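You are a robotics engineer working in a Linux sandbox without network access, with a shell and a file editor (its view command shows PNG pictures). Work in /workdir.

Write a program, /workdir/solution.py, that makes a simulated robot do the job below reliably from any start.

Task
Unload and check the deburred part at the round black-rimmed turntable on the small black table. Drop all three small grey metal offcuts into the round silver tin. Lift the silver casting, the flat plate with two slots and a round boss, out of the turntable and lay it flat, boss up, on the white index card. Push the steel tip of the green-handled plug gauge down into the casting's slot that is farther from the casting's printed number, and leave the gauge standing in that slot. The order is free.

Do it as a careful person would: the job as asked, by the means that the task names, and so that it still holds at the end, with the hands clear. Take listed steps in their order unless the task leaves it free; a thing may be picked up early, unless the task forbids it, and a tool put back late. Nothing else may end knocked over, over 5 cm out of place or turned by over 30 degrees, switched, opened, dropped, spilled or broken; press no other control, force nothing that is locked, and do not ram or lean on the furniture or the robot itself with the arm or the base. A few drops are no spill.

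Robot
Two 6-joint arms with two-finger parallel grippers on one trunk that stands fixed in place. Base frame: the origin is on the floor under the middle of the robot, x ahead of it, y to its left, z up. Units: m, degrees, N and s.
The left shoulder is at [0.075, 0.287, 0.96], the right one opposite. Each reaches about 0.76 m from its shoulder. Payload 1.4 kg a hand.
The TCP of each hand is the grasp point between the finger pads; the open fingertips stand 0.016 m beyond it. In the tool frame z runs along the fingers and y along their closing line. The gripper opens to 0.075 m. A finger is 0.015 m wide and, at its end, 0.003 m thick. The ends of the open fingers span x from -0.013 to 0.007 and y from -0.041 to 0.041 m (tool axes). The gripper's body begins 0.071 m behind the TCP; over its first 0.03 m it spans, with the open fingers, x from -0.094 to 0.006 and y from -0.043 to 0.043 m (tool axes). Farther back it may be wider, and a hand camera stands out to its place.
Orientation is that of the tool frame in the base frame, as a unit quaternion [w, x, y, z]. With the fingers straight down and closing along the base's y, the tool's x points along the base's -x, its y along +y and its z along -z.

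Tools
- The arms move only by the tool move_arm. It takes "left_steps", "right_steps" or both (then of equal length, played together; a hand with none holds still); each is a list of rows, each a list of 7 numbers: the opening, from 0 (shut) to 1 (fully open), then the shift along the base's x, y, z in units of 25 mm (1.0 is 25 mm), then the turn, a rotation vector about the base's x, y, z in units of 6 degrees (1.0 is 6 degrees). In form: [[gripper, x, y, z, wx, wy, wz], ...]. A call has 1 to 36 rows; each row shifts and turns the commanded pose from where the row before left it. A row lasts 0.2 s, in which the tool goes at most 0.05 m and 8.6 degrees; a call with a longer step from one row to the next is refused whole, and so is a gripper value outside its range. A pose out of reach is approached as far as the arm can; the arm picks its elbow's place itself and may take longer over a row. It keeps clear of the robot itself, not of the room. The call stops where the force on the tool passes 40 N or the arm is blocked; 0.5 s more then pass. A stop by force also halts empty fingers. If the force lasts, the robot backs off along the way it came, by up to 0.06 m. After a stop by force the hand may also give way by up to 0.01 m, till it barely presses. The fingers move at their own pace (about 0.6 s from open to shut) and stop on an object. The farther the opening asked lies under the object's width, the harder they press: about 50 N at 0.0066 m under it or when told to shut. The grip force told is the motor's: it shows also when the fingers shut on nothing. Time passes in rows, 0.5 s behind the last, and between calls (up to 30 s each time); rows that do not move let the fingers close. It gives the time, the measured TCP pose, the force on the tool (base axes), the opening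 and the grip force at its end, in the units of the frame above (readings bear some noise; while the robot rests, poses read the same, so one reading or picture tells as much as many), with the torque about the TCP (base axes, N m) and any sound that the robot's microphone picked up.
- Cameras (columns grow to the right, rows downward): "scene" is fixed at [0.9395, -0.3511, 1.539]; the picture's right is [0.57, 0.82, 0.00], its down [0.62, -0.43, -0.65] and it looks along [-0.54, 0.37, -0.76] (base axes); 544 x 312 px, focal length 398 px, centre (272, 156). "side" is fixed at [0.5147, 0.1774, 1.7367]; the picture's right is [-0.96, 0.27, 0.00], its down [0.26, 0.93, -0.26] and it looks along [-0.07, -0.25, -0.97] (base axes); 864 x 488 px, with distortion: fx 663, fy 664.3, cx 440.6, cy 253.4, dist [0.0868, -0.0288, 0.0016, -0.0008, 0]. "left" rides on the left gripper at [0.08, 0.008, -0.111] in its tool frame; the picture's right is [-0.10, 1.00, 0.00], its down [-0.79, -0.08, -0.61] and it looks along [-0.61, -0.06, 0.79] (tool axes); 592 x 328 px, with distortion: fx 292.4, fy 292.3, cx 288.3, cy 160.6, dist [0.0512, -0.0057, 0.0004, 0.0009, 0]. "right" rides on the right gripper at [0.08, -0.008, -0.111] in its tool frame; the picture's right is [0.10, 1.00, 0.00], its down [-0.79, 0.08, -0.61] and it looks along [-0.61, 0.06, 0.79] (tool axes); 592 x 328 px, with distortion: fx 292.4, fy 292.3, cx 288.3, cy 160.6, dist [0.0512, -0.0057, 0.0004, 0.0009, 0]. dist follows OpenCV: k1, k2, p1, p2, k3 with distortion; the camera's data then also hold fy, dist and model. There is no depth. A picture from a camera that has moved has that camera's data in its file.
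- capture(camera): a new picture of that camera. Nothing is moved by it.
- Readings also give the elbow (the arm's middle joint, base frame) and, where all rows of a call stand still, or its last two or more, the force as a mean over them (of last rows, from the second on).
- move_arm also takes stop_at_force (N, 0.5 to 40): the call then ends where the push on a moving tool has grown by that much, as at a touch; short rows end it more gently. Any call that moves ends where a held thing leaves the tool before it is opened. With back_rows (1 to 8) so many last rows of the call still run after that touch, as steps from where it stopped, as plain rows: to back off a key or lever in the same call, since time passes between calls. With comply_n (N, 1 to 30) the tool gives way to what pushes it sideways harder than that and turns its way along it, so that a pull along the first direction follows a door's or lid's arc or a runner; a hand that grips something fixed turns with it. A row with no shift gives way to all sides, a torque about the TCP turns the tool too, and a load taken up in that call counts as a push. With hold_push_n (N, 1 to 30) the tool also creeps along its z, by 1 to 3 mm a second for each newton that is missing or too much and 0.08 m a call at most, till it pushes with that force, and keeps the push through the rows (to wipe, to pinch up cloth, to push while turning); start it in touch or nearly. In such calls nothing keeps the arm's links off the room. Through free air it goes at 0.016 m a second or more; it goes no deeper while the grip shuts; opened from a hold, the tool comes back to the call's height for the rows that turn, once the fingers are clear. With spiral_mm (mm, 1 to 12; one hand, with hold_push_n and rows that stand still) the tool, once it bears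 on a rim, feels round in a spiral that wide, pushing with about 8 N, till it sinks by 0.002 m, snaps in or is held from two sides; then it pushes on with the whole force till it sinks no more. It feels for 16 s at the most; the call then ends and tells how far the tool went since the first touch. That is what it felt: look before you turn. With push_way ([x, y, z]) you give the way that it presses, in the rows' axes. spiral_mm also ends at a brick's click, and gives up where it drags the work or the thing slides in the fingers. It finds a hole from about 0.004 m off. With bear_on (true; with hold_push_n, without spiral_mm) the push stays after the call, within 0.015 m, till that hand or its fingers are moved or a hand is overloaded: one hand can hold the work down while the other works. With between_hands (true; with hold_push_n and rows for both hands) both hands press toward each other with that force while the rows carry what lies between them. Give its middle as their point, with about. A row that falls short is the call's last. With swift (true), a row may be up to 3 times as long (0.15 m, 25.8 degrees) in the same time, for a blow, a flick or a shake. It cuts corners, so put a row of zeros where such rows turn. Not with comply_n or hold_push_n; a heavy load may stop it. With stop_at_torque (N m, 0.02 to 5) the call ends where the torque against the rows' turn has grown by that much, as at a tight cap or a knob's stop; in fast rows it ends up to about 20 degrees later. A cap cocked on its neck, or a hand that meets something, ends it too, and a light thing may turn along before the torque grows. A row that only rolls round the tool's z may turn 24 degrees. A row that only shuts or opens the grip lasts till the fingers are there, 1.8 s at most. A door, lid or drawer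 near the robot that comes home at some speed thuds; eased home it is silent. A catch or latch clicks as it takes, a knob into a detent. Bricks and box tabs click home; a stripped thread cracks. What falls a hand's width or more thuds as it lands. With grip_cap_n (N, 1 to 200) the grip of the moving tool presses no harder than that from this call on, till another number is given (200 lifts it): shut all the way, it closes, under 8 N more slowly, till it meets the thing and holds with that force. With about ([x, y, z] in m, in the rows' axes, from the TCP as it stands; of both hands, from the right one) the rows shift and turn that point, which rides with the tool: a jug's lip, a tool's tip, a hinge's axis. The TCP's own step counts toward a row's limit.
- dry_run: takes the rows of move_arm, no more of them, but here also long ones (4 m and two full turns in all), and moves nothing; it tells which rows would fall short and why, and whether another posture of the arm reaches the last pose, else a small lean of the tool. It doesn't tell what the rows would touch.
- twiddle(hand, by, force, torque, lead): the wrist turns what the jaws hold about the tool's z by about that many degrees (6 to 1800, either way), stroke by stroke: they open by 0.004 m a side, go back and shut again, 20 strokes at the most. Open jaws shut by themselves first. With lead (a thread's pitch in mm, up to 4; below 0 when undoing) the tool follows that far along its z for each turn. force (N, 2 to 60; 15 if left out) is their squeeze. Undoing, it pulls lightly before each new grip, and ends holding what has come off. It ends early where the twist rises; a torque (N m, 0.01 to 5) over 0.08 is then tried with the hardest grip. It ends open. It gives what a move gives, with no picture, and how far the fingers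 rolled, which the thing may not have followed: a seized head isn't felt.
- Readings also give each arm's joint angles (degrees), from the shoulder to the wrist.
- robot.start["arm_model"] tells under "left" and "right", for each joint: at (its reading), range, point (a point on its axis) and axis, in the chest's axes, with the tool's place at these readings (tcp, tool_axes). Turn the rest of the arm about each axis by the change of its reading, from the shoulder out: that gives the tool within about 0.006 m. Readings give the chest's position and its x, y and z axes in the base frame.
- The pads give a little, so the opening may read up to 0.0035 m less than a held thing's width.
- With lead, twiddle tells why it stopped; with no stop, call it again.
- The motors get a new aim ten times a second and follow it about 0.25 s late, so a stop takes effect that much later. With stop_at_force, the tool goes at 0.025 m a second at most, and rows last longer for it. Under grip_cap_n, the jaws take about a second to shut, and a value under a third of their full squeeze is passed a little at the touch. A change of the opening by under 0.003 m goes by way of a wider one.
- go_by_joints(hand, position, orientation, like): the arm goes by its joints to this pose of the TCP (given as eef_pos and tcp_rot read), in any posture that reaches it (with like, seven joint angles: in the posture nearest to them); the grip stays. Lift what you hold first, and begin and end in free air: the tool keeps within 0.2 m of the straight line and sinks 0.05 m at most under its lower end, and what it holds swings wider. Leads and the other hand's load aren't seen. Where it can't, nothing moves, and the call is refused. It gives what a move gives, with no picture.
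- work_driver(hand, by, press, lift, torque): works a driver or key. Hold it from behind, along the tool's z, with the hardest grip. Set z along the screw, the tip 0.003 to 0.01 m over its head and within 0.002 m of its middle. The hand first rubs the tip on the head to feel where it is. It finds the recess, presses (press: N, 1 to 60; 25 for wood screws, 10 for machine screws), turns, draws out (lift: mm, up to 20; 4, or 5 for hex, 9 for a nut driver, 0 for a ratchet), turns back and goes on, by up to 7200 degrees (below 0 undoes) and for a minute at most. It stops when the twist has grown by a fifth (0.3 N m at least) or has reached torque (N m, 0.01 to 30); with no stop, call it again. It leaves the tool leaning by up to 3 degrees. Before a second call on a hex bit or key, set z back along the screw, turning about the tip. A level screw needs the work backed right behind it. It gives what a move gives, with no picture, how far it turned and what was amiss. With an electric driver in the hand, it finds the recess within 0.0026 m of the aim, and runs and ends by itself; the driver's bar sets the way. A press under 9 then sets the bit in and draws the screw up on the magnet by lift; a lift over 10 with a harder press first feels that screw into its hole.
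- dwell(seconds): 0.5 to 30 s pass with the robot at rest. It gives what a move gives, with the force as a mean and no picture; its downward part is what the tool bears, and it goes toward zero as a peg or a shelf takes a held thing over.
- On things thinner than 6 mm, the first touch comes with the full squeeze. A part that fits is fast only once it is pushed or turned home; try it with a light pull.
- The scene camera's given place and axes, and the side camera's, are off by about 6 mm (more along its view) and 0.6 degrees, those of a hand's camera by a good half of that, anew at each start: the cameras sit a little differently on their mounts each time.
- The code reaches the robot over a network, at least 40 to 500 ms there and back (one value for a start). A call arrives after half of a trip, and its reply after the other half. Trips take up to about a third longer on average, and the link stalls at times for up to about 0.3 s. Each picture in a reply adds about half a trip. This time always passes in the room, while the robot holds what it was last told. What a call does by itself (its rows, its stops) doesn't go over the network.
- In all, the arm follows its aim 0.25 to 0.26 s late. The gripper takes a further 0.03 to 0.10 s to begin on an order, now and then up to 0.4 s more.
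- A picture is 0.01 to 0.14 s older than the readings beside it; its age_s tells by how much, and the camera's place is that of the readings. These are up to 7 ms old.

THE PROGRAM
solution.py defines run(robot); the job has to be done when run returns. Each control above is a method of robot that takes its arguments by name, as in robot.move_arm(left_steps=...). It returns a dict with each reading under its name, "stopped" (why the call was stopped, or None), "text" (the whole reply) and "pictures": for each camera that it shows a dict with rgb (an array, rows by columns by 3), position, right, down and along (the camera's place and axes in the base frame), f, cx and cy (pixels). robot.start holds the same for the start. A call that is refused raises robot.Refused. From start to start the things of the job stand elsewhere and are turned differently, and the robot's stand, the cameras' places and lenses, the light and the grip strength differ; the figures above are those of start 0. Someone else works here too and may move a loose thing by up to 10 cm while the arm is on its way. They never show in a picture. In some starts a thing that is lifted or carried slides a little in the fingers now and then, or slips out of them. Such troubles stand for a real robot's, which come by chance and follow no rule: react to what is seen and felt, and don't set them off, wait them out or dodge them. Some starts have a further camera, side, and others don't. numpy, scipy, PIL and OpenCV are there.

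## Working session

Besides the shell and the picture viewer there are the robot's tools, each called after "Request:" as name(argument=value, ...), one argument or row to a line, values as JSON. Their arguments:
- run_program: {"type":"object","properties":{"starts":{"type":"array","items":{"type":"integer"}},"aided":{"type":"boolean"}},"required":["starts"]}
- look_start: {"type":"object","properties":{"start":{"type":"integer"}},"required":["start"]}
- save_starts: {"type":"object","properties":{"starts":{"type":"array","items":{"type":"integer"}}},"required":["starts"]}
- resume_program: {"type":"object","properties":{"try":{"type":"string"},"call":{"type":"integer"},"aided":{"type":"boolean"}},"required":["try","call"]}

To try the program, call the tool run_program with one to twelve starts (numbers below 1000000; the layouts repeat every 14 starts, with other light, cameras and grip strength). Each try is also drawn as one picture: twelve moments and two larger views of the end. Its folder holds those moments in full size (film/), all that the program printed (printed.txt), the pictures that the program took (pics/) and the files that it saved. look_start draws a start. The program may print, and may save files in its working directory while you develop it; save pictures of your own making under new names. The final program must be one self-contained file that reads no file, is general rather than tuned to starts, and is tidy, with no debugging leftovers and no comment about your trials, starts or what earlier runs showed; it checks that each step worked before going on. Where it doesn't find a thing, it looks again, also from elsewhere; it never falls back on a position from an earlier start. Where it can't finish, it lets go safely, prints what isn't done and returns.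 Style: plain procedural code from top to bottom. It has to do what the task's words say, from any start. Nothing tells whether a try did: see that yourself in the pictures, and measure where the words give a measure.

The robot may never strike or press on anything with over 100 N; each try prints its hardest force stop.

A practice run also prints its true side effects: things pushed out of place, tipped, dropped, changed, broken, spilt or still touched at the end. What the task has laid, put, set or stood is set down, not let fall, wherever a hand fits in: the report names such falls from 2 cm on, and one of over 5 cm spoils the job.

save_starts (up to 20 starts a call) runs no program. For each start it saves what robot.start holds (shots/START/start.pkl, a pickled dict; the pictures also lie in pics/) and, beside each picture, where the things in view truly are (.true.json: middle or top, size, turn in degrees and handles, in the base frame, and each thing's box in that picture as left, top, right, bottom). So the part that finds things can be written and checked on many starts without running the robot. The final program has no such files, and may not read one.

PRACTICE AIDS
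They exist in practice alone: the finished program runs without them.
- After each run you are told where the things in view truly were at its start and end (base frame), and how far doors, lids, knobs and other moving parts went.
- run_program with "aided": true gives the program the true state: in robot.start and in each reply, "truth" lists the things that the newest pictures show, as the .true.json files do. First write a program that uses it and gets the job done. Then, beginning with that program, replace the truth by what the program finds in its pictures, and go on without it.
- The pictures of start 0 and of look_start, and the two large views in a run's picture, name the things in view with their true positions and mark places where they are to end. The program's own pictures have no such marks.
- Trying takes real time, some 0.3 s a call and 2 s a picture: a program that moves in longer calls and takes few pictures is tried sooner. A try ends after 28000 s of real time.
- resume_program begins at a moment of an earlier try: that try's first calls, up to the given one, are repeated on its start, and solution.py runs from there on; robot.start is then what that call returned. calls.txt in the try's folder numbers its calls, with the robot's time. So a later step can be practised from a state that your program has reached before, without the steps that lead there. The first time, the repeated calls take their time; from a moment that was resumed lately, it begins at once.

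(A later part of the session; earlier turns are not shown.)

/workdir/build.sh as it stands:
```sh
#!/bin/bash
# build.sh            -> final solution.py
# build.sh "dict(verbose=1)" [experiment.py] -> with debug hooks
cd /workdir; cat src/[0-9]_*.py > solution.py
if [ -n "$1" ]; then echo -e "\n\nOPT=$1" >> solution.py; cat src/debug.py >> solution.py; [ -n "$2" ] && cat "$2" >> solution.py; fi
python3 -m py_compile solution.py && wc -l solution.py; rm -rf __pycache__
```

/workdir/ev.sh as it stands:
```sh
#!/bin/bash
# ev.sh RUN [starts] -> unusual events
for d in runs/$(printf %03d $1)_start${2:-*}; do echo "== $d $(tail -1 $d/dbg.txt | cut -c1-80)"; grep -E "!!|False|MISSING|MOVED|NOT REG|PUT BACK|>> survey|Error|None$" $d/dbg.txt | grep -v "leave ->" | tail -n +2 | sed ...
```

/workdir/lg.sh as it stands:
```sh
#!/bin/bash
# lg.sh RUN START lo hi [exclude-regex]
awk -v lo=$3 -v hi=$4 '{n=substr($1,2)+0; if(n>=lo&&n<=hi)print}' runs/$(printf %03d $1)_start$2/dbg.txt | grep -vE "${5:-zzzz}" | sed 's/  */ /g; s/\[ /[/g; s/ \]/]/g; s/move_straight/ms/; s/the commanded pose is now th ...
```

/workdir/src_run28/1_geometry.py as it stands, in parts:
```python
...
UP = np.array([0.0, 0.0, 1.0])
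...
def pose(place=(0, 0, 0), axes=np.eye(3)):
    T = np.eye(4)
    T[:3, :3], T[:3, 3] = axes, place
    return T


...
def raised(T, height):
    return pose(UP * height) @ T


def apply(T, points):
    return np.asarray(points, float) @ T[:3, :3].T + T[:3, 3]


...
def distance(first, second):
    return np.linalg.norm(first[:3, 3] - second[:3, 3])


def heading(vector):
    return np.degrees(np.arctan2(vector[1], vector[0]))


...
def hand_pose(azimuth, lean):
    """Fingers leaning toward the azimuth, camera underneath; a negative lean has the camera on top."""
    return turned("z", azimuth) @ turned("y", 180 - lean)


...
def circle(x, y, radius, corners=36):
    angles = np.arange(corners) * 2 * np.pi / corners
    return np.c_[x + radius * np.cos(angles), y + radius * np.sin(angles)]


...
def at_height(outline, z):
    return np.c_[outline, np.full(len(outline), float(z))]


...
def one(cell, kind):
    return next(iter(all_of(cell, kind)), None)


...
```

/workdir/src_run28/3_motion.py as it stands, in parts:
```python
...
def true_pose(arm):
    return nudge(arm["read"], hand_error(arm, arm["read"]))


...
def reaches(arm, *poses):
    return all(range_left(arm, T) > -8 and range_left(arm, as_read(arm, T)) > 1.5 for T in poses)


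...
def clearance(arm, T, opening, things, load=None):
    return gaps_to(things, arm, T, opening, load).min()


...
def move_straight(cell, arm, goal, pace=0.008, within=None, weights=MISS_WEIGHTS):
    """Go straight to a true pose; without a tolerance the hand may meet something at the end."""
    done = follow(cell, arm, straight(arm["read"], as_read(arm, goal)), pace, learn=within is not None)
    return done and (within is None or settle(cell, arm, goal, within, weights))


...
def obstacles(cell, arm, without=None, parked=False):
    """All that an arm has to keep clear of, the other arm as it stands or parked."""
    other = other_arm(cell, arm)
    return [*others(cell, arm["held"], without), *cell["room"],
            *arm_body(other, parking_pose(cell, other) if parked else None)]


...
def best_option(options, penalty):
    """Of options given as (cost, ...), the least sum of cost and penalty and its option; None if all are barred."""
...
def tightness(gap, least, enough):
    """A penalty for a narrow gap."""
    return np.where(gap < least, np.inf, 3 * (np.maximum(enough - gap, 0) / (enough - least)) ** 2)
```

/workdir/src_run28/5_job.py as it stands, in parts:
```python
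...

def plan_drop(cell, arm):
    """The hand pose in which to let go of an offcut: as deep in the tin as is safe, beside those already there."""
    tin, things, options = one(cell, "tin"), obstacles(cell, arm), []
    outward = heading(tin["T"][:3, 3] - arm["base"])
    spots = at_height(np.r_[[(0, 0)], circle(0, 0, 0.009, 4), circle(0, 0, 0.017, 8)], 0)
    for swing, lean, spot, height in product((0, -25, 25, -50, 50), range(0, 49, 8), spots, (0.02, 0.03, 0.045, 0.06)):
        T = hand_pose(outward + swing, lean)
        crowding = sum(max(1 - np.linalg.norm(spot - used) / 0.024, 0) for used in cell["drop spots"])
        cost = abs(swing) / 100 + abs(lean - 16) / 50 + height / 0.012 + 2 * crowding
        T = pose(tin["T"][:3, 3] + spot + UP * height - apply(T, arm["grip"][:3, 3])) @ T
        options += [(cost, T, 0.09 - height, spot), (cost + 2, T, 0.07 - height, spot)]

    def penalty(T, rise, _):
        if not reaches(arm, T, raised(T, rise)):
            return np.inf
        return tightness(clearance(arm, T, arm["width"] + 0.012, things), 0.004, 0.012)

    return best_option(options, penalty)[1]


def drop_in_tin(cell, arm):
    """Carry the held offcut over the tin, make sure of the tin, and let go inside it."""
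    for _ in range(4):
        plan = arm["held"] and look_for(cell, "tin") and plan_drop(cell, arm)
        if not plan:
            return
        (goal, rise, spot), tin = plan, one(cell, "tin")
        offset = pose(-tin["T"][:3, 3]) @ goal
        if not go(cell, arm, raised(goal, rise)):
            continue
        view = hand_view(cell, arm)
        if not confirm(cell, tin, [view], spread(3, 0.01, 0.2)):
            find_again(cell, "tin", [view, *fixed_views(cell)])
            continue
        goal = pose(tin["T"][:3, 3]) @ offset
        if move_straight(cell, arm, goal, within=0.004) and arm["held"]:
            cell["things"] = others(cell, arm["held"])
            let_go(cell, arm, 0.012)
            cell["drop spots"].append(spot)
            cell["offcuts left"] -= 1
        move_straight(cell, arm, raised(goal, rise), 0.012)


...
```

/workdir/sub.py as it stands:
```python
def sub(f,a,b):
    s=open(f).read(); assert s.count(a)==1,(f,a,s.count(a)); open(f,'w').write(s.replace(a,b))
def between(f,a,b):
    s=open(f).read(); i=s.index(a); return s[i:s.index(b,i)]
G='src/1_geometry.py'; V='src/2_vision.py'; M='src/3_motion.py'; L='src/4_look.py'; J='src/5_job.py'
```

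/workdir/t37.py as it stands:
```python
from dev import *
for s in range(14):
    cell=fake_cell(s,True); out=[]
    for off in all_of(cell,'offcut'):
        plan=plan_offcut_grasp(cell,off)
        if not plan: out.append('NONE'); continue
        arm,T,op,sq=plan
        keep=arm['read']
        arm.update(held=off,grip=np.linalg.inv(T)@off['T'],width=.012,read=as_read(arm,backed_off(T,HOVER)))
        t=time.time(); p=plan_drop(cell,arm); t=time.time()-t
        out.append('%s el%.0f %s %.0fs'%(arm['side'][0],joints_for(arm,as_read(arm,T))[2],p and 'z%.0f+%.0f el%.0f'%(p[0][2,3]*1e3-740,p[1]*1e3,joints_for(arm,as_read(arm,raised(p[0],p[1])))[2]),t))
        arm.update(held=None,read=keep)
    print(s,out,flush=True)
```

```bash
cd /workdir && ./lg.sh 28 32 178 215 "confirm|ink" | cut -c1-170; grep -n "^def distance" -A3 src/1_geometry.py
```

```text
[178] ms right True n 1 to [459. -216. 758.] miss [-0.2 0.1 1.1] [-0.2 -0.3 0.] F [-1.9 -0.5 2.8] w 28.4
[178] approach -> True
[179] take gauge True w 15.0 F [-2.4 -1.7 2.5]
[180] ms right True n 1 to [459. -216. 788.] miss [-2.7 0.2 -3.8] [-0.3 0.6 0.3] F [2.9 0.8 -2.2] w 15.0
[181] view right e [-3.4 6. 2.9] [0.9 -1.3 0.2] d [0.1 -0.5 -0.2] [-0. 0. -0.1] tab 0.70/87 cas 0.83/361 car 0.55/7 gau 0.74/81
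[183] measure_load True sup ['0.73/81', '0.61/20', '0.41/20'] grip [0.5 -0.4 -0.5] [0.3 1.8 -0.4] w 15.0
[183] plan_insertion 0.0s [0.002, ['[514. -104. 820.] az 24 lean 56 side 0']]
[184] !! stopped in row 9 (right hand): the held thing left the tool; 
[185] travel right False n 2 to [514. -104. 855.] miss [-31.3 -97.9 -16.2] [-88.5 8.4 56.1] F [-1.2 0.1 -1.5] w 0.0
[185] bring_gauge -> False
[185] >> survey
[186] travel left True n 1 to [270. 202. 980.] miss [1.7 -1.3 4.4] [0. -0. -0.4] F [2.4 -0.9 0.5] w 74.7
[186] plan_watch 0.2s ['[474. -247. 861.] az 38 lean 0 side 0']
[187] travel right True n 1 to [474. -247. 861.] miss [1.1 -0.9 0.9] [-0.1 -0.3 0.] F [-6.5 -1.1 -0.5] w 0.0
[189] view right e [-0.1 7.2 -0.8] [0.4 -1.7 -0.2] d [0.4 1.1 -0.1] [0.2 -0. 0.2] tab 0.62/436 cas 0.89/197 tin 0.79/73 gau -0.03/82
[189] plan_watch 0.1s ['[539. -252. 854.] az 38 lean 16 side 0']
[190] travel right True n 1 to [539. -252. 854.] miss [1.1 -1.3 0.5] [0.1 0.3 -0.5] F [-5.9 0. -0.8] w 74.9
[191] view right e [-1.5 7.5 1.4] [0. -1.5 -0.4] d [-0.9 1. 1.] [-0.2 -0. -0.1] tab 0.63/454 cas 0.90/240 tin 0.83/111 car 0.40/8 gau 0.03/47
[191] plan_watch 0.1s ['[474. -134. 861.] az 52 lean 0 side 0']
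[192] travel right True n 1 to [474. -134. 861.] miss [-2.8 -0.8 1.3] [-0. 0.5 -0.4] F [-6.4 -2.3 -0.5] w 74.9
[193] view right e [-0.4 6.7 -1.4] [0.5 -1.8 -0.5] d [-0.1 -0. -0.5] [-0. -0.2 0.] tab 0.70/355 cas 0.93/311 tin 0.67/94 car 0.49/10
[193] plan_watch 0.2s ['[600. -101. 840.] az 54 lean 32 side 0']
[194] travel right True n 1 to [600. -101. 840.] miss [2.6 2.3 2.] [0.3 -0.6 0.3] F [4.7 3. 0.5] w 74.9
[195] view right e [-2.9 7.7 0.6] [0.5 -1.4 -0.5] d [-1.3 0.8 -1.] [0.1 -0.3 -0.1] tab 0.64/439 cas 0.94/79 tin 0.82/104
[196] travel right True n 1 to [270. -420. 980.] miss [-3.6 1.5 -2.9] [0.4 0.1 0.5] F [-0.5 0.3 -1.5] w 74.9
[196] plan_watch 0.1s ['[445. 32. 860.] az -3 lean 8 side 0']
[197] travel left True n 1 to [445. 32. 860.] miss [3.1 -3.2 3.5] [-0.3 -0.5 0.3] F [-5.3 4.5 -2.2] w 74.7
[198] view left e [0.8 19. -4.1] [1.8 3.4 -1.9] d [-0.4 0.5 0.6] [-0.1 0.1 -0.1] tab 0.74/427 cas 0.85/212 tin 0.88/194 car 0.25/5
[198] plan_watch 8.4s ['[587. 109. 849.] az 13 lean 24 side 0']
[199] travel left True n 1 to [587. 109. 849.] miss [3.9 -1.6 3.4] [-0.3 -0.7 -0.2] F [-9.1 3.2 0.1] w 74.7
[200] view left e [-2.7 14.4 -8.8] [1.5 3.8 -2.3] d [-2. -1.3 0.] [-0.3 -0. -0.3] tab 0.65/237
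[202] MISSING gauge 0.02/184 
[202] find_again gauge True 
[202] survey
[202] . table [619. 72. 740.] sure 0.00 
[202] . casting [539. -128. 766.] sure 0.84 
[202] . tin [462. -12. 764.] sure 0.75 
[202] . card [538. -127. 740.] sure 0.96 
[202] . gauge [468. -249. 747.] sure 0.68 
[202] plan_gauge_grasp 0.0s [5.706, ['right', '[-39. 0. 70.] az 0 lean 35 side 0']]
[202] >> insert_gauge
[202] plan_watch 0.4s ['[519. -20. 859.] az -85 lean 40 side 0']
[203] travel left True n 1 to [519. -20. 859.] miss [3.4 -0.6 8.6] [-0.7 -1.8 0.1] F [-3.6 2.4 -0.2] w 74.7
[204] travel right True n 1 to [412. -232. 796.] miss [-2.6 -2.1 -0.9] [-0.2 0.4 -0.3] F [1.3 -1.4 2.7] w 74.9
[206] view right e [-4.4 6.1 6.3] [0.8 -1. -0.6] d [-1.1 -0. 2.] [0.4 0.4 -0.2] tab 0.71/347 cas 0.74/296 car 0.47/21 gau 0.61/56
[209] ms right True n 1 to [421. -235. 776.] miss [1.9 0.6 1.3] [0.3 -0.6 -0.3] F [-2.1 0.2 2.6] w 28.3
[210] view right e [-6.3 7.4 6.9] [0.7 -0.9 -0.4] d [-1.9 1.3 0.3] [-0. 0.1 0.1] tab 0.71/349 cas 0.75/278 car 0.51/26 gau 0.54/52
[212] ms right True n 2 to [432. -239. 756.] miss [0.6 0.8 0.8] [0.2 -0.2 0.2] F [-1.3 0.2 0.9] w 28.3
[212] approach -> True
[213] take gauge True w 14.7 F [-1.5 0.5 1.]
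[215] ms right True n 2 to [433. -239. 786.] miss [-2.8 -1.2 -1.3] [-0.2 0.1 0.1] F [3.3 1.2 -5.4] w 14.7
69:def distance(first, second):
70-    return np.linalg.norm(first[:3, 3] - second[:3, 3])
71-
72-
```

```bash
cd /workdir && cat > /tmp/e.py <<'EOF'
from sub import *
a=between(J,"def plan_drop(cell, arm):","def drop_in_tin(")
sub(J,a,'''def plan_drop(cell, arm):
    """The hand pose in which to let go of an offcut: deep in the tin, but above and beside those already there."""
    tin, things, options = one(cell, "tin"), obstacles(cell, arm), []
    outward, lowest = heading(tin["T"][:3, 3] - arm["base"]), 0.022 + 0.007 * min(len(cell["drop spots"]), 2)
    spots = at_height(np.r_[[(0, 0)], circle(0, 0, 0.009, 4), circle(0, 0, 0.017, 8)], 0)
    for swing, lean, spot, higher in product((0, -25, 25, -50, 50), range(0, 49, 8), spots, (0, 0.01, 0.022)):
        T = hand_pose(outward + swing, lean)
        crowding = sum(max(1 - np.linalg.norm(spot - used) / 0.024, 0) for used in cell["drop spots"])
        cost = abs(swing) / 100 + abs(lean - 16) / 50 + higher / 0.012 + 2 * crowding
        T = pose(tin["T"][:3, 3] + spot + UP * (lowest + higher) - apply(T, arm["grip"][:3, 3])) @ T
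        options.append((cost, T, 0.09 - lowest - higher, spot))

    def penalty(T, rise, _):
        if not reaches(arm, T, raised(T, rise)):
            return np.inf
        return tightness(clearance(arm, T, arm["width"] + 0.012, things), 0.004, 0.012)

    return best_option(options, penalty)[1]


''')
sub(J,"""        if move_straight(cell, arm, goal, within=0.004) and arm["held"]:
""","""        if move_straight(cell, arm, goal) and arm["held"] and distance(true_pose(arm), goal) < 0.012:
""")
EOF
PYTHONPATH=. python3 /tmp/e.py; sed -i "s/        arm.update(held=None,read=keep)/        arm.update(held=None,read=keep); cell['drop spots'].append(p[2]); out[-1]+=' l%.0f s%s'%(np.degrees(np.arcsin(-p[0][2,0])),(p[2][:2]*1e3).round())/" t37.py; python3 t37.py
```

```text
0 ['r el47 z34+68 el64 5s l24 s[0. 0.]', 'r el44 z42+61 el28 5s l8 s[-9.  0.]', 'l el46 z46+54 el75 1s l48 s[ 12. -12.]']
1 ['r el32 z44+58 el26 4s l32 s[9. 0.]', 'r el34 z41+61 el28 4s l32 s[0. 9.]', 'l el37 z49+54 el30 3s l16 s[-9.  0.]']
2 ['r el72 z35+68 el68 2s l24 s[0. 0.]', 'r el58 z42+61 el37 6s l8 s[-9.  0.]', 'l el74 z47+54 el92 1s l48 s[ 12. -12.]']
3 ['r el67 z34+68 el49 3s l24 s[0. 0.]', 'l el28 z44+61 el32 4s l0 s[-17.   0.]', 'l el95 z52+54 el48 2s l8 s[ 0. 17.]']
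4 ['r el78 z34+68 el68 5s l24 s[0. 0.]', 'r el65 z43+61 el55 5s l16 s[-9.  0.]', 'l el59 z46+54 el92 1s l48 s[ 12. -12.]']
5 ['r el34 z34+68 el46 3s l24 s[0. 0.]', 'r el28 z44+61 el24 4s l16 s[-9.  0.]', 'l el58 z47+54 el89 1s l48 s[ 12. -12.]']
6 ['r el39 z35+68 el40 1s l24 s[0. 0.]', 'r el33 z41+61 el51 5s l32 s[9. 0.]', 'l el36 z47+54 el50 3s l48 s[ -0. -17.]']
7 ['r el34 z44+58 el26 4s l32 s[9. 0.]', 'r el44 z43+61 el27 4s l32 s[0. 9.]', 'l el40 z47+54 el57 3s l40 s[ -0. -17.]']
8 ['r el25 z35+68 el52 4s l40 s[12. 12.]', 'r el41 z41+61 el31 4s l32 s[9. 0.]', 'l el80 z52+54 el43 1s l8 s[-17.   0.]']
9 ['r el58 z34+68 el70 5s l24 s[0. 0.]', 'r el34 z39+61 el89 7s l40 s[12. 12.]', 'l el84 z50+54 el38 1s l0 s[-12.  12.]']
10 ['r el47 z33+68 el52 4s l40 s[12. 12.]', 'r el30 z42+61 el31 3s l32 s[9. 0.]', 'l el82 z49+54 el43 3s l8 s[-9.  0.]']
11 ['r el47 z34+68 el64 5s l24 s[0. 0.]', 'r el37 z45+61 el49 4s l16 s[-9.  0.]', 'l el72 z48+54 el75 1s l48 s[ 12. -12.]']
12 ['r el59 z34+68 el68 5s l24 s[0. 0.]', 'r el65 z42+61 el37 6s l8 s[-9.  0.]', 'l el57 z46+54 el92 1s l48 s[ 12. -12.]']
13 ['r el39 z35+68 el40 1s l24 s[0. 0.]', 'r el42 z41+61 el51 5s l32 s[9. 0.]', 'l el69 z49+54 el49 3s l48 s[ -0. -17.]']
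```

```bash
cd /workdir && cat > /tmp/e.py <<'EOF'
from sub import *
sub(J,"cost = abs(swing) / 100 + abs(lean - 16) / 50 + higher","cost = abs(swing) / 100 + ((lean - 16) / 25) ** 2 + higher")
EOF
PYTHONPATH=. python3 /tmp/e.py; ./build.sh "dict(verbose=1,noside=0)"; python3 -c "print([ (s,s%14) for s in (37,38,39,40,41,1234,5678,91011,121314,151617,181920,777775)])"
```

```text
2089 solution.py
[(37, 9), (38, 10), (39, 11), (40, 12), (41, 13), (1234, 2), (5678, 8), (91011, 11), (121314, 4), (151617, 11), (181920, 4), (777775, 5)]
```

Request:
run_program(
  starts=[37,38,39,40,41,1234,5678,91011,121314,151617,181920,777775],
)

```text
start 37: the program ran to its end; ended at 445 s after 260 calls; force stops 0; side effects: none; picture: runs/029_start37/film.png
truly, at the start (base frame, m): sprue offcut middle [0.468, -0.102, 0.744], turned 135.0 degrees; offcut tin middle [0.428, 0.018, 0.765], turned -135.0 degrees; sprue offcut middle [0.521, -0.154, 0.744], turned 71.0 degrees; sprue offcut middle [0.413, 0.126, 0.744], turned 2.0 degrees; finished casting middle [0.584, 0.1, 0.819], turned -135.0 degrees; index card middle [0.531, -0.064, 0.741], turned -61.0 degrees; plug gauge middle [0.453, -0.216, 0.747], turned -85.0 degrees; deburred slot top [0.588, 0.133, 0.797], turned -135.0 degrees; black turntable middle [0.585, 0.101, 0.763], turned to -0.0 degrees (shut 0.0, open 360.0)
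truly, at the end (base frame, m): sprue offcut middle [0.427, 0.04, 0.75], turned -174.0 degrees; offcut tin middle [0.428, 0.018, 0.765], turned -135.0 degrees; sprue offcut middle [0.444, 0.027, 0.75], turned 69.0 degrees; sprue offcut middle [0.429, 0.015, 0.748], turned -59.0 degrees; finished casting middle [0.525, -0.085, 0.765], turned -90.0 degrees; index card middle [0.531, -0.064, 0.741], turned -61.0 degrees; plug gauge middle [0.505, -0.059, 0.785], turned 116.0 degrees; deburred slot top [0.505, -0.059, 0.742], turned -90.0 degrees; console emergency stop button middle [0.318, 0.53, 1.13], slid to 0.0 (shut 0.0, open 0.006); black turntable middle [0.585, 0.101, 0.763], turned to 0.0 degrees (shut 0.0, open 360.0)
truly, parts that move: black turntable turns from 0 (shut) to 360 (open) degrees: -0 at the start, -0 to -0 on the way, 0 at the end; console emergency stop button slides from 0 (shut) to 6 (open) mm: 0 at the start, 0 to 0 on the way, 0 at the end
Done: the offcuts are in the tin, the casting is on the card, the gauge stands in its slot.

start 38: the program ran to its end; ended at 431 s after 236 calls; force stops 0; side effects: none; picture: runs/029_start38/film.png
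truly, at the start (base frame, m): sprue offcut middle [0.491, -0.082, 0.744], turned 38.0 degrees; offcut tin middle [0.499, 0.088, 0.765], turned -135.0 degrees; sprue offcut middle [0.519, -0.011, 0.744], turned 43.0 degrees; sprue offcut middle [0.466, 0.224, 0.744], turned 157.0 degrees; finished casting middle [0.654, 0.171, 0.819], turned -135.0 degrees; index card middle [0.575, -0.028, 0.741], turned -85.0 degrees; plug gauge middle [0.523, -0.145, 0.747], turned -85.0 degrees; deburred slot top [0.659, 0.204, 0.797], turned -135.0 degrees; black turntable middle [0.656, 0.172, 0.763], turned to -0.0 degrees (shut 0.0, open 360.0)
truly, at the end (base frame, m): sprue offcut middle [0.482, 0.082, 0.751], turned 39.0 degrees; offcut tin middle [0.499, 0.088, 0.765], turned -135.0 degrees; sprue offcut middle [0.475, 0.099, 0.748], turned 114.0 degrees; sprue offcut middle [0.504, 0.085, 0.748], turned -115.0 degrees; finished casting middle [0.577, -0.027, 0.765], turned -105.0 degrees; index card middle [0.575, -0.028, 0.741], turned -85.0 degrees; plug gauge middle [0.565, 0.003, 0.785], turned 122.0 degrees; deburred slot top [0.565, 0.003, 0.742], turned -105.0 degrees
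truly, parts that move: black turntable turns from 0 (shut) to 360 (open) degrees: -0 at the start, -0 to -0 on the way, -0 at the end
Done: the offcuts are in the tin, the casting is on the card, the gauge stands in its slot.

start 39: the program ran to its end; ended at 504 s after 232 calls; force stops 0; side effects: none; picture: runs/029_start39/film.png
truly, at the start (base frame, m): sprue offcut middle [0.509, -0.227, 0.744], turned -135.0 degrees; offcut tin middle [0.499, -0.053, 0.765], turned -135.0 degrees; sprue offcut middle [0.637, -0.214, 0.744], turned -41.0 degrees; sprue offcut middle [0.523, 0.051, 0.744], turned 134.0 degrees; finished casting middle [0.654, 0.03, 0.819], turned -135.0 degrees; index card middle [0.59, -0.16, 0.741], turned -126.0 degrees; plug gauge middle [0.523, -0.286, 0.747], turned -85.0 degrees; deburred slot top [0.659, 0.062, 0.797], turned -135.0 degrees
truly, at the end (base frame, m): sprue offcut middle [0.52, -0.046, 0.748], turned 169.0 degrees; offcut tin middle [0.499, -0.053, 0.765], turned -135.0 degrees; sprue offcut middle [0.478, -0.062, 0.748], turned 37.0 degrees; sprue offcut middle [0.498, -0.053, 0.748], turned 138.0 degrees; finished casting middle [0.57, -0.161, 0.765], turned -111.0 degrees; index card middle [0.59, -0.16, 0.741], turned -126.0 degrees; plug gauge middle [0.561, -0.126, 0.785], turned 107.0 degrees; deburred slot top [0.56, -0.131, 0.742], turned -111.0 degrees
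truly, parts that move: black turntable turns from 0 (shut) to 360 (open) degrees: -0 at the start, -0 to -0 on the way, -0 at the end
Done: the offcuts are in the tin, the casting is on the card, the gauge stands in its slot.

start 40: the program ran to its end; ended at 616 s after 264 calls; force stops 0; side effects: none; picture: runs/029_start40/film.png
truly, at the start (base frame, m): sprue offcut middle [0.473, -0.191, 0.744], turned -135.0 degrees; offcut tin middle [0.463, -0.018, 0.765], turned -135.0 degrees; sprue offcut middle [0.458, -0.142, 0.744], turned -37.0 degrees; sprue offcut middle [0.496, 0.121, 0.744], turned 68.0 degrees; finished casting middle [0.619, 0.065, 0.819], turned -135.0 degrees; index card middle [0.561, -0.123, 0.741], turned 109.0 degrees; plug gauge middle [0.488, -0.251, 0.747], turned -85.0 degrees; deburred slot top [0.623, 0.098, 0.797], turned -135.0 degrees; black turntable middle [0.62, 0.066, 0.763], turned to -0.0 degrees (shut 0.0, open 360.0)
truly, at the end (base frame, m): sprue offcut middle [0.442, -0.039, 0.753], turned 142.0 degrees; offcut tin middle [0.463, -0.018, 0.765], turned -135.0 degrees; sprue offcut middle [0.482, -0.015, 0.748], turned -4.0 degrees; sprue offcut middle [0.453, -0.021, 0.748], turned -45.0 degrees; finished casting middle [0.55, -0.123, 0.765], turned -95.0 degrees; index card middle [0.561, -0.123, 0.741], turned 109.0 degrees; plug gauge middle [0.533, -0.097, 0.785], turned 116.0 degrees; deburred slot top [0.533, -0.096, 0.742], turned -95.0 degrees; black turntable middle [0.62, 0.066, 0.763], turned to 0.0 degrees (shut 0.0, open 360.0)
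truly, parts that move: black turntable turns from 0 (shut) to 360 (open) degrees: -0 at the start, -0 to -0 on the way, 0 at the end
Done: the offcuts are in the tin, the casting is on the card, the gauge stands in its slot.

start 41: the program ran to its end; ended at 634 s after 317 calls; force stops 0; side effects: none; picture: runs/029_start41/film.png
truly, at the start (base frame, m): sprue offcut middle [0.544, -0.191, 0.744], turned -135.0 degrees; offcut tin middle [0.534, -0.018, 0.765], turned -135.0 degrees; sprue offcut middle [0.531, -0.147, 0.744], turned -103.0 degrees; sprue offcut middle [0.584, 0.128, 0.744], turned 129.0 degrees; finished casting middle [0.69, 0.065, 0.819], turned -135.0 degrees; index card middle [0.636, -0.117, 0.741], turned 115.0 degrees; plug gauge middle [0.559, -0.251, 0.747], turned -85.0 degrees; deburred slot top [0.694, 0.098, 0.797], turned -135.0 degrees; console emergency stop button middle [0.424, 0.495, 1.13], slid to 0.0 (shut 0.0, open 0.006)
truly, at the end (base frame, m): sprue offcut middle [0.52, -0.031, 0.751], turned -160.0 degrees; offcut tin middle [0.534, -0.018, 0.765], turned -135.0 degrees; sprue offcut middle [0.552, -0.01, 0.748], turned -139.0 degrees; sprue offcut middle [0.532, -0.017, 0.748], turned 144.0 degrees; finished casting middle [0.638, -0.127, 0.765], turned -86.0 degrees; index card middle [0.636, -0.117, 0.741], turned 115.0 degrees; plug gauge middle [0.616, -0.105, 0.785], turned 107.0 degrees; deburred slot top [0.616, -0.104, 0.742], turned -86.0 degrees; console emergency stop button middle [0.424, 0.495, 1.13], slid to 0.0 (shut 0.0, open 0.006)
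truly, parts that move: console emergency stop button slides from 0 (shut) to 6 (open) mm: 0 at the start, 0 to 0 on the way, 0 at the end; black turntable turns from 0 (shut) to 360 (open) degrees: -0 at the start, -0 to -0 on the way, 0 at the end
Done: the offcuts are in the tin, the casting is on the card, the gauge stands in its slot.

start 1234: the program ran to its end; ended at 446 s after 255 calls; force stops 0; side effects: none; picture: runs/029_start1234/film.png
truly, at the start (base frame, m): sprue offcut middle [0.473, -0.191, 0.744], turned -135.0 degrees; offcut tin middle [0.463, -0.018, 0.765], turned -135.0 degrees; sprue offcut middle [0.461, -0.156, 0.744], turned -147.0 degrees; sprue offcut middle [0.465, 0.092, 0.744], turned 174.0 degrees; finished casting middle [0.619, 0.065, 0.819], turned -135.0 degrees; index card middle [0.54, -0.134, 0.741], turned -85.0 degrees; plug gauge middle [0.488, -0.251, 0.747], turned -85.0 degrees; deburred slot top [0.623, 0.098, 0.797], turned -135.0 degrees; black turntable middle [0.62, 0.066, 0.763], turned to -0.0 degrees (shut 0.0, open 360.0); console emergency stop button middle [0.353, 0.495, 1.13], slid to 0.0 (shut 0.0, open 0.006)
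truly, at the end (base frame, m): sprue offcut middle [0.481, -0.01, 0.748], turned -171.0 degrees; offcut tin middle [0.463, -0.018, 0.765], turned -135.0 degrees; sprue offcut middle [0.445, -0.011, 0.751], turned 129.0 degrees; sprue offcut middle [0.465, -0.021, 0.748], turned 135.0 degrees; finished casting middle [0.543, -0.133, 0.765], turned -107.0 degrees; index card middle [0.539, -0.134, 0.741], turned -85.0 degrees; plug gauge middle [0.532, -0.101, 0.785], turned 118.0 degrees; deburred slot top [0.531, -0.103, 0.742], turned -107.0 degrees; console emergency stop button middle [0.353, 0.495, 1.13], slid to 0.0 (shut 0.0, open 0.006); black turntable middle [0.62, 0.066, 0.763], turned to -0.0 degrees (shut 0.0, open 360.0)
truly, parts that move: black turntable turns from 0 (shut) to 360 (open) degrees: -0 at the start, -0 to -0 on the way, -0 at the end; console emergency stop button slides from 0 (shut) to 6 (open) mm: 0 at the start, 0 to 0 on the way, 0 at the end
Done: the offcuts are in the tin, the casting is on the card, the gauge stands in its slot.

start 5678: the program ran to its end; ended at 445 s after 281 calls; force stops 0; side effects: none; picture: runs/029_start5678/film.png
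truly, at the start (base frame, m): sprue offcut middle [0.546, 0.017, 0.744], turned -125.0 degrees; offcut tin middle [0.499, 0.088, 0.765], turned -135.0 degrees; sprue offcut middle [0.497, -0.072, 0.744], turned 58.0 degrees; sprue offcut middle [0.523, 0.199, 0.744], turned 179.0 degrees; finished casting middle [0.654, 0.171, 0.819], turned -135.0 degrees; index card middle [0.624, -0.024, 0.741], turned 102.0 degrees; plug gauge middle [0.523, -0.145, 0.747], turned -85.0 degrees; deburred slot top [0.659, 0.204, 0.797], turned -135.0 degrees; black turntable middle [0.656, 0.172, 0.763], turned to -0.0 degrees (shut 0.0, open 360.0)
truly, at the end (base frame, m): sprue offcut middle [0.512, 0.107, 0.748], turned -106.0 degrees; offcut tin middle [0.499, 0.088, 0.765], turned -135.0 degrees; sprue offcut middle [0.486, 0.076, 0.753], turned 36.0 degrees; sprue offcut middle [0.499, 0.088, 0.748], turned 150.0 degrees; finished casting middle [0.602, -0.026, 0.765], turned -81.0 degrees; index card middle [0.624, -0.024, 0.741], turned 102.0 degrees; plug gauge middle [0.578, -0.003, 0.785], turned 120.0 degrees; deburred slot top [0.578, -0.005, 0.742], turned -81.0 degrees
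truly, parts that move: black turntable turns from 0 (shut) to 360 (open) degrees: -0 at the start, -0 to -0 on the way, -0 at the end
Done: the offcuts are in the tin, the casting is on the card, the gauge stands in its slot.

start 91011: the program ran to its end; ended at 514 s after 274 calls; force stops 0; side effects: none; picture: runs/029_start91011/film.png
truly, at the start (base frame, m): sprue offcut middle [0.509, -0.227, 0.744], turned -135.0 degrees; offcut tin middle [0.499, -0.053, 0.765], turned -135.0 degrees; sprue offcut middle [0.637, -0.214, 0.744], turned -41.0 degrees; sprue offcut middle [0.523, 0.051, 0.744], turned 134.0 degrees; finished casting middle [0.654, 0.03, 0.819], turned -135.0 degrees; index card middle [0.59, -0.16, 0.741], turned -126.0 degrees; plug gauge middle [0.523, -0.286, 0.747], turned -85.0 degrees; deburred slot top [0.659, 0.062, 0.797], turned -135.0 degrees; console emergency stop button middle [0.389, 0.46, 1.13], slid to 0.0 (shut 0.0, open 0.006)
truly, at the end (base frame, m): sprue offcut middle [0.523, -0.047, 0.748], turned 116.0 degrees; offcut tin middle [0.499, -0.053, 0.765], turned -135.0 degrees; sprue offcut middle [0.493, -0.05, 0.756], turned 33.0 degrees; sprue offcut middle [0.494, -0.052, 0.748], turned 142.0 degrees; finished casting middle [0.567, -0.161, 0.765], turned -110.0 degrees; index card middle [0.59, -0.16, 0.741], turned -126.0 degrees; plug gauge middle [0.559, -0.126, 0.782], turned 124.0 degrees; deburred slot top [0.557, -0.131, 0.742], turned -110.0 degrees; console emergency stop button middle [0.389, 0.46, 1.13], slid to 0.0 (shut 0.0, open 0.006)
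truly, parts that move: console emergency stop button slides from 0 (shut) to 6 (open) mm: 0 at the start, 0 to 0 on the way, 0 at the end; black turntable turns from 0 (shut) to 360 (open) degrees: -0 at the start, -0 to -0 on the way, 0 at the end
Done: the offcuts are in the tin, the casting is on the card, the gauge stands in its slot.

start 121314: the program ran to its end; ended at 399 s after 230 calls; force stops 0; side effects: none; picture: runs/029_start121314/film.png
truly, at the start (base frame, m): sprue offcut middle [0.46, -0.194, 0.744], turned -73.0 degrees; offcut tin middle [0.463, -0.018, 0.765], turned -135.0 degrees; sprue offcut middle [0.475, -0.133, 0.744], turned 76.0 degrees; sprue offcut middle [0.484, 0.12, 0.744], turned 103.0 degrees; finished casting middle [0.619, 0.065, 0.819], turned -135.0 degrees; index card middle [0.54, -0.134, 0.741], turned -85.0 degrees; plug gauge middle [0.488, -0.251, 0.747], turned -85.0 degrees; deburred slot top [0.623, 0.098, 0.797], turned -135.0 degrees; black turntable middle [0.62, 0.066, 0.763], turned to -0.0 degrees (shut 0.0, open 360.0)
truly, at the end (base frame, m): sprue offcut middle [0.46, 0.011, 0.748], turned 17.0 degrees; offcut tin middle [0.463, -0.018, 0.765], turned -135.0 degrees; sprue offcut middle [0.465, -0.01, 0.756], turned 7.0 degrees; sprue offcut middle [0.466, -0.018, 0.748], turned 132.0 degrees; finished casting middle [0.542, -0.135, 0.765], turned -105.0 degrees; index card middle [0.54, -0.134, 0.741], turned -85.0 degrees; plug gauge middle [0.528, -0.106, 0.785], turned 115.0 degrees; deburred slot top [0.529, -0.106, 0.742], turned -105.0 degrees; black turntable middle [0.62, 0.066, 0.763], turned to -0.0 degrees (shut 0.0, open 360.0)
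truly, parts that move: black turntable turns from 0 (shut) to 360 (open) degrees: -0 at the start, -0 to -0 on the way, -0 at the end; console emergency stop button slides from 0 (shut) to 6 (open) mm: 0 at the start, 0 to 0 on the way, 0 at the end
Done: the offcuts are in the tin, the casting is on the card, the gauge stands in its slot.

start 151617: the program ran to its end; ended at 491 s after 229 calls; force stops 0; side effects: none; picture: runs/029_start151617/film.png
truly, at the start (base frame, m): sprue offcut middle [0.509, -0.227, 0.744], turned -135.0 degrees; offcut tin middle [0.499, -0.053, 0.765], turned -135.0 degrees; sprue offcut middle [0.637, -0.214, 0.744], turned -41.0 degrees; sprue offcut middle [0.523, 0.051, 0.744], turned 134.0 degrees; finished casting middle [0.654, 0.029, 0.819], turned -135.0 degrees; index card middle [0.59, -0.16, 0.741], turned -126.0 degrees; plug gauge middle [0.523, -0.287, 0.747], turned -85.0 degrees; deburred slot top [0.659, 0.062, 0.797], turned -135.0 degrees; black turntable middle [0.656, 0.03, 0.763], turned to -0.0 degrees (shut 0.0, open 360.0)
truly, at the end (base frame, m): sprue offcut middle [0.519, -0.044, 0.751], turned -94.0 degrees; offcut tin middle [0.499, -0.053, 0.765], turned -135.0 degrees; sprue offcut middle [0.48, -0.066, 0.748], turned 61.0 degrees; sprue offcut middle [0.5, -0.055, 0.748], turned 141.0 degrees; finished casting middle [0.568, -0.174, 0.765], turned -115.0 degrees; index card middle [0.59, -0.16, 0.741], turned -126.0 degrees; plug gauge middle [0.564, -0.136, 0.785], turned 107.0 degrees; deburred slot top [0.561, -0.143, 0.742], turned -115.0 degrees
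truly, parts that move: black turntable turns from 0 (shut) to 360 (open) degrees: -0 at the start, -0 to -0 on the way, -0 at the end
Done: the offcuts are in the tin, the casting is on the card, the gauge stands in its slot.

start 181920: the program ran to its end; ended at 1026 s after 434 calls; force stops 0; side effects: none; picture: runs/029_start181920/film.png
truly, at the start (base frame, m): sprue offcut middle [0.46, -0.194, 0.744], turned -73.0 degrees; offcut tin middle [0.463, -0.018, 0.765], turned -135.0 degrees; sprue offcut middle [0.475, -0.133, 0.744], turned 76.0 degrees; sprue offcut middle [0.484, 0.12, 0.744], turned 103.0 degrees; finished casting middle [0.619, 0.065, 0.819], turned -135.0 degrees; index card middle [0.54, -0.134, 0.741], turned -85.0 degrees; plug gauge middle [0.488, -0.251, 0.747], turned -85.0 degrees; deburred slot top [0.623, 0.098, 0.797], turned -135.0 degrees; black turntable middle [0.62, 0.066, 0.763], turned to -0.0 degrees (shut 0.0, open 360.0)
truly, at the end (base frame, m): sprue offcut middle [0.479, 0.004, 0.753], turned -102.0 degrees; offcut tin middle [0.463, -0.018, 0.765], turned -135.0 degrees; sprue offcut middle [0.452, -0.032, 0.751], turned 46.0 degrees; sprue offcut middle [0.465, -0.018, 0.748], turned 126.0 degrees; finished casting middle [0.541, -0.133, 0.765], turned -105.0 degrees; index card middle [0.54, -0.134, 0.741], turned -85.0 degrees; plug gauge middle [0.076, -0.146, 0.053], turned -68.0 degrees; deburred slot top [0.528, -0.104, 0.742], turned -105.0 degrees; black turntable middle [0.62, 0.066, 0.763], turned to 0.0 degrees (shut 0.0, open 360.0)
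truly, parts that move: black turntable turns from 0 (shut) to 360 (open) degrees: -0 at the start, -0 to -0 on the way, 0 at the end; console emergency stop button slides from 0 (shut) to 6 (open) mm: 0 at the start, 0 to 0 on the way, 0 at the end
Not done: the gauge does not stand in the slot farther from the number.

start 777775: the program ran to its end; ended at 409 s after 239 calls; force stops 0; side effects: none; picture: runs/029_start777775/film.png
truly, at the start (base frame, m): sprue offcut middle [0.509, -0.156, 0.744], turned -135.0 degrees; offcut tin middle [0.499, 0.018, 0.765], turned -135.0 degrees; sprue offcut middle [0.603, -0.178, 0.744], turned -116.0 degrees; sprue offcut middle [0.514, 0.126, 0.744], turned -150.0 degrees; finished casting middle [0.654, 0.1, 0.819], turned -135.0 degrees; index card middle [0.585, -0.055, 0.741], turned -117.0 degrees; plug gauge middle [0.523, -0.216, 0.747], turned -85.0 degrees; deburred slot top [0.659, 0.133, 0.797], turned -135.0 degrees; black turntable middle [0.656, 0.101, 0.763], turned to -0.0 degrees (shut 0.0, open 360.0)
truly, at the end (base frame, m): sprue offcut middle [0.513, 0.014, 0.748], turned -135.0 degrees; offcut tin middle [0.499, 0.018, 0.765], turned -135.0 degrees; sprue offcut middle [0.497, 0.038, 0.752], turned -96.0 degrees; sprue offcut middle [0.493, 0.02, 0.748], turned 145.0 degrees; finished casting middle [0.573, -0.072, 0.765], turned -171.0 degrees; index card middle [0.585, -0.055, 0.741], turned -117.0 degrees; plug gauge middle [0.604, -0.047, 0.785], turned 111.0 degrees; deburred slot top [0.595, -0.048, 0.742], turned -171.0 degrees
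truly, parts that move: black turntable turns from 0 (shut) to 360 (open) degrees: -0 at the start, -0 to -0 on the way, 0 at the end
Done: the offcuts are in the tin, the casting is on the card, the gauge stands in its slot.
```

```bash
cd /workdir; N=12 ./ev.sh 29; n=$(grep -n ">> stand_gauge" runs/029_start181920/dbg.txt | head -1); echo $n
```

```text
== runs/029_start121314 [230]  clock 399s real 1079s cpu 152s
== runs/029_start1234 [255]  clock 446s real 1234s cpu 171s
== runs/029_start151617 [229]  clock 490s real 1236s cpu 156s
== runs/029_start181920 [434]  clock 1026s real 2231s cpu 366s
[82] move_straight left False n 4 to [584. 29. 859.] miss [ 33.6 -12.7 68.1] [ -5.5 -11.4 0.8] F [ 1.6 -1.1 -0.9] w 0.0
[82] >> survey
[83] !! stopped in row 1 (left hand): the held thing left the tool; the commanded pose is now the measured one
[84] travel left False n 2 to [270. 195. 980.] miss [ 345.6 -179. -55.4] [-18.9 -65. -43.1] F [-4.1 1.7 -1.6] w 0.0
[124] travel left False n 3 to [ 530. -181. 853.] miss [ 62.7 140.1 36.8] [ 0.5 -8. -23.2] F [ 2.9 -1.9 -1.7] w 0.0
[124] >> survey
[125] !! stopped in row 1 (left hand): the held thing left the tool; the commanded pose is now the measured one
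[126] travel left False n 2 to [270. 195. 980.] miss [ 321.5 -236.4 -91.7] [-17.2 -61.4 -36.4] F [1.6 0.1 1.4] w 0.0
[144] MISSING casting 0.13/1046 
[230] !! stopped in row 1 (right hand): the held thing left the tool; the commanded pose is now the measured one
[231] travel right False n 2 to [ 485. -246. 779.] miss [15.2 0.1 -4.3] [-2.2 -4.7 49.8] F [-4.6 -0.6 0.2] w 0.0
[231] >> survey
== runs/029_start37 [260]  clock 445s real 1304s cpu 175s
== runs/029_start38 [236]  clock 430s real 1110s cpu 147s
== runs/029_start39 [232]  clock 502s real 1285s cpu 150s
== runs/029_start40 [264]  clock 614s real 1422s cpu 184s
[55] MISSING offcut 0.02/43 
[56] approach -> False
[56] take offcut False w 34.0 F [-0.2 0.3 -1.4]
[56] >> survey
== runs/029_start41 [317]  clock 632s real 1613s cpu 197s
[219] MISSING gauge 0.10/126 
[219] MOVED
[219] approach -> False
[219] take gauge False w 28.9 F [-3.5 -3.5 0.8]
== runs/029_start5678 [281]  clock 445s real 1253s cpu 168s
== runs/029_start777775 [239]  clock 408s real 1116s cpu 150s
== runs/029_start91011 [274]  clock 514s real 1362s cpu 188s
[58] take offcut False w 33.9 F [ 3.1 -0.2 -2.3]
[58] >> survey
224:[202] >> stand_gauge
```

```bash
cd /workdir && ./lg.sh 29 181920 70 84 "confirm|ink" | cut -c1-170; echo ...; ./lg.sh 29 181920 110 126 "confirm|ink" | cut -c1-170; echo ...; ./lg.sh 29 181920 202 260 "confirm|ink|plan_watch" | cut -c1-170
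```

```text
[71] view left e [8. 5.7 -14.8] [2.8 2.3 -2.4] d [0.2 -2.1 -0.4] [0.1 -0.2 -0.5] tab 0.61/192 cas 0.84/234 tin 0.87/49 car 0.95/40 gau 0.69/48
[74] ms left True n 1 to [580. 35. 848.] miss [2.2 -0.3 1.3] [-0.1 -0.4 0.2] F [-3.4 1. 1.6] w 59.5
[75] view left e [8.3 5.4 -15.] [2.8 2.2 -2.5] d [0.5 -0.5 -0.1] [-0. -0.1 -0.1] tab 0.56/157 cas 0.89/398 tin 0.74/67 car 0.97/51 gau 0.58/40
[77] ms left True n 2 to [587. 29. 828.] miss [-0.6 -0.6 -0.4] [0.4 -0.3 0.1] F [-3.8 2. -0.4] w 59.5
[77] approach -> True
[78] take casting True w 40.0 F [-5.3 3.8 2.]
[82] ms left False n 4 to [584. 29. 859.] miss [33.6 -12.7 68.1] [-5.5 -11.4 0.8] F [1.6 -1.1 -0.9] w 0.0
[82] >> survey
[83] !! stopped in row 1 (left hand): the held thing left the tool; 
[84] travel left False n 2 to [270. 195. 980.] miss [345.6 -179. -55.4] [-18.9 -65. -43.1] F [-4.1 1.7 -1.6] w 0.0
...
[110] ms left True n 1 to [577. 38. 848.] miss [-0.6 -0. 0.1] [-0.1 0.3 -0.2] F [-4.5 1.8 1.2] w 60.1
[111] view left e [7.2 5. -14.5] [2.8 2. -2.3] d [-0.4 -0.1 -0.] [-0. -0.1 0.] tab 0.57/151 cas 0.83/403 tin 0.69/86 car 0.98/61 gau 0.71/48
[112] ms left True n 1 to [585. 31. 828.] miss [-0.3 -0.8 0.9] [0.1 -0.6 0.] F [-3.9 2.4 2.6] w 60.1
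[112] approach -> True
[113] take casting True w 39.5 F [-4.6 2.6 1.4]
[118] ms left True n 5 to [582. 30. 861.] miss [2.1 0.7 -6.4] [0.5 -0. -0.2] F [-0.6 -0.8 -10.3] w 39.6
[119] view left e [6.9 5.2 -19.8] [2.8 2.4 -2.3] d [1.3 -0.6 -2.] [-0.2 -0.2 -0.] tab 0.47/111 cas 0.75/438 tin 0.78/58 car 0.88/51 gau 0.65/46
[121] measure_load True sup ['0.83/443', '0.77/94', '0.79/119'] grip [0. -1. 0.2] [0.1 0.6 0.2] w 39.6
[121] >> set_down_casting
[121] plan_casting_place 0.2s [0.062, ['[530. -181. 778.] az -15 lean 56 side 0']]
[124] travel left False n 3 to [530. -181. 853.] miss [62.7 140.1 36.8] [0.5 -8. -23.2] F [2.9 -1.9 -1.7] w 0.0
[124] >> survey
[125] !! stopped in row 1 (left hand): the held thing left the tool; 
[126] travel left False n 2 to [270. 195. 980.] miss [321.5 -236.4 -91.7] [-17.2 -61.4 -36.4] F [1.6 0.1 1.4] w 0.0
...
[202] leave -> None
[202] >> stand_gauge
[203] view left e [11.6 15.3 -19.] [5.2 2.4 -2.4] d [0.5 -0.6 -0.3] [0.2 0.1 0.1] tab 0.57/399 cas 0.84/237 gau 0.52/68
[204] view right e [1.1 -0.4 0.6] [-0.3 -0.9 -0.8] d [0. 0. 0.] [0. 0. 0.] tab 0.67/322 cas 0.85/170 tin 0.66/30 car 0.17/4 gau 0.80/40
[207] travel right True n 1 to [270. -420. 980.] miss [1.7 -1.3 8.5] [0.1 -0.4 -0.5] F [0.8 -0.3 -1.5] w 74.6
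[208] travel left True n 1 to [522. -67. 839.] miss [1.5 -2.7 2.4] [-0.3 -0.7 0.3] F [-6.2 3.6 0.1] w 60.4
[210] view left e [6.8 10.4 -11.9] [2.3 1.9 -2.9] d [-0.7 0. 0.2] [-0.1 -0.2 -0.3] tab 0.66/289 cas 0.79/240 tin 0.87/93 gau 0.71/44
[212] number side 1.0
[212] plan_gauge_grasp 0.2s [5.957, ['right', '[-39. 0. 70.] az 0 lean 35 side 0']]
[212] plan_gauge_turn 14.6s ['right', '[-42. 0. 10.] az 0 lean 90 side 0', '[515. -276. 747.] az -45 lean -90 side 0']
[212] >> turn_gauge
[213] travel left True n 1 to [270. 195. 980.] miss [0.2 1.7 2.8] [-0.2 -0.5 -0.2] F [0.2 -1.5 1.] w 74.7
[215] travel right True n 2 to [490. -250. 797.] miss [1.9 0.1 0.] [0.1 0.4 -0.1] F [-0.5 -0.4 -1.5] w 74.6
[217] view right e [2.8 1. -1.] [-0.2 -1.5 -0.7] d [0.4 -0.3 0.1] [-0. 0.1 0.1] tab 0.75/283 cas 0.88/290 car 0.60/14 gau 0.66/102
[220] ms right True n 1 to [491. -250. 777.] miss [0.4 -1.3 0.5] [-0.1 0.1 0.8] F [-2.8 -0.3 0.9] w 29.0
[221] view right e [2.8 0.4 -0.2] [-0.2 -1.5 -0.8] d [-0.1 -0.3 0.6] [0.1 0. -0.1] tab 0.77/295 cas 0.81/256 car 0.60/16 gau 0.65/108
[224] ms right True n 3 to [491. -250. 757.] miss [0.8 1. -0.6] [-0.2 0.1 -0.3] F [-3.6 -0.7 2.1] w 29.0
[224] approach -> True
[225] take gauge True w 14.9 F [-0.9 -0.8 2.3]
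[226] ms right True n 1 to [492. -250. 776.] miss [5.8 -0.7 2.9] [0.1 -0.9 0.3] F [5.9 0.9 -3.5] w 14.9
[227] view right e [2.8 1.1 -0.5] [-0.2 -1.5 -0.7] d [0. 0.8 -0.3] [-0. -0. 0.1] tab 0.69/245 cas 0.70/308 car 0.58/16 gau 0.54/90
[229] measure_load True sup ['0.62/95', '-0.06/1', '0.62/13'] grip [-1.4 1.2 0.9] [0.8 -2.7 -0.4] w 14.9
[230] !! stopped in row 1 (right hand): the held thing left the tool; 
[231] travel right False n 2 to [485. -246. 779.] miss [15.2 0.1 -4.3] [-2.2 -4.7 49.8] F [-4.6 -0.6 0.2] w 0.0
[231] >> survey
[232] travel right True n 1 to [513. -335. 847.] miss [3. 3.5 -4.7] [0.1 -1. -0.1] F [-6.2 1. -0.3] w 0.0
[234] view right e [2.5 0.8 -0.] [-0.1 -1.3 -0.6] d [0.3 0.8 0.6] [0.2 0.1 0.3] tab 0.71/275 cas 0.93/303 gau 0.19/96
[235] travel right True n 1 to [493. -218. 862.] miss [1.6 2.8 10.6] [0.4 -1.5 0.2] F [-4.9 -1.2 -1.9] w 75.4
[236] view right e [2.7 1.4 -1.8] [0. -1.6 -0.9] d [0.1 -1. -0.1] [-0. -0. -0.1] tab 0.65/369 cas 0.82/271 tin 0.81/132 car 0.60/11 gau 0.35/69
[237] travel right True n 1 to [492. -87. 859.] miss [4.9 0.8 -1.2] [0.1 -1.2 0.5] F [-5.7 -3.8 0.1] w 75.4
[238] view right e [3.8 0.2 -0.6] [0.3 -1.3 -0.8] d [-0.1 -0.1 0.5] [-0. 0.1 0.1] tab 0.65/517 cas 0.90/297 tin 0.88/211 car 0.68/15
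[239] travel right True n 1 to [270. -420. 980.] miss [-1.6 -1.3 3.2] [0.3 -0.1 -0.4] F [0.8 1.5 -2.1] w 75.4
[240] travel left True n 1 to [483. 112. 859.] miss [0.5 -1.1 -1.7] [-0.5 0.6 -0.3] F [-5. 2. -0.5] w 74.7
[241] view left e [5.6 10.1 -4.] [1. 3.5 -2.5] d [0.2 0.7 0.2] [-0.1 -0.1 -0.1] tab 0.66/301 cas 0.74/124 tin 0.88/175 gau 0.26/40
[243] survey
[243] . table [624. 65. 740.] sure 0.00 
[243] . casting [543. -134. 766.] sure 0.82 
[243] . tin [467. -17. 764.] sure 0.76 
[243] . card [542. -133. 740.] sure 1.03 
[243] . gauge [498. -253. 749.] sure 0.66 
[243] plan_gauge_grasp 0.0s [8.093, ['right', '[-49. 0. 63.] az 0 lean 45 side 0']]
[243] plan_gauge_turn 7.2s ['right', '[-55. 0. 10.] az 0 lean 90 side 0', '[496. -287. 747.] az -60 lean -90 side 0']
[243] >> turn_gauge
[244] travel left True n 1 to [270. 195. 980.] miss [2. -1.2 -1.2] [-0.2 -0.4 -0.5] F [2.4 -1.5 0.9] w 74.7
[245] travel right True n 1 to [478. -253. 795.] miss [-0.8 0.8 -2.2] [0.3 0.2 0.4] F [-2.9 -1.3 1.4] w 75.4
[247] view right e [1.6 0.8 1.4] [-0. -1.4 -0.9] d [-0.7 -0.4 1.2] [0. 0. -0.2] tab 0.80/354 cas 0.81/272 car 0.64/16 gau 0.39/88
[252] ms right True n 3 to [479. -254. 772.] miss [0.1 0.5 0.3] [-0. -1.1 0.1] F [-2.5 0.2 -1.2] w 29.0
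[253] view right e [1.3 0.9 1.8] [-0. -1.4 -0.9] d [-0.2 0.3 -0.1] [-0. -0. 0.] tab 0.84/332 cas 0.83/269 car 0.63/18 gau 0.57/79
[260] ms right True n 7 to [482. -254. 752.] miss [0.4 0.4 3.9] [0.1 0.9 0.] F [-2.4 1.7 13.] w 29.2
[260] approach -> True
```

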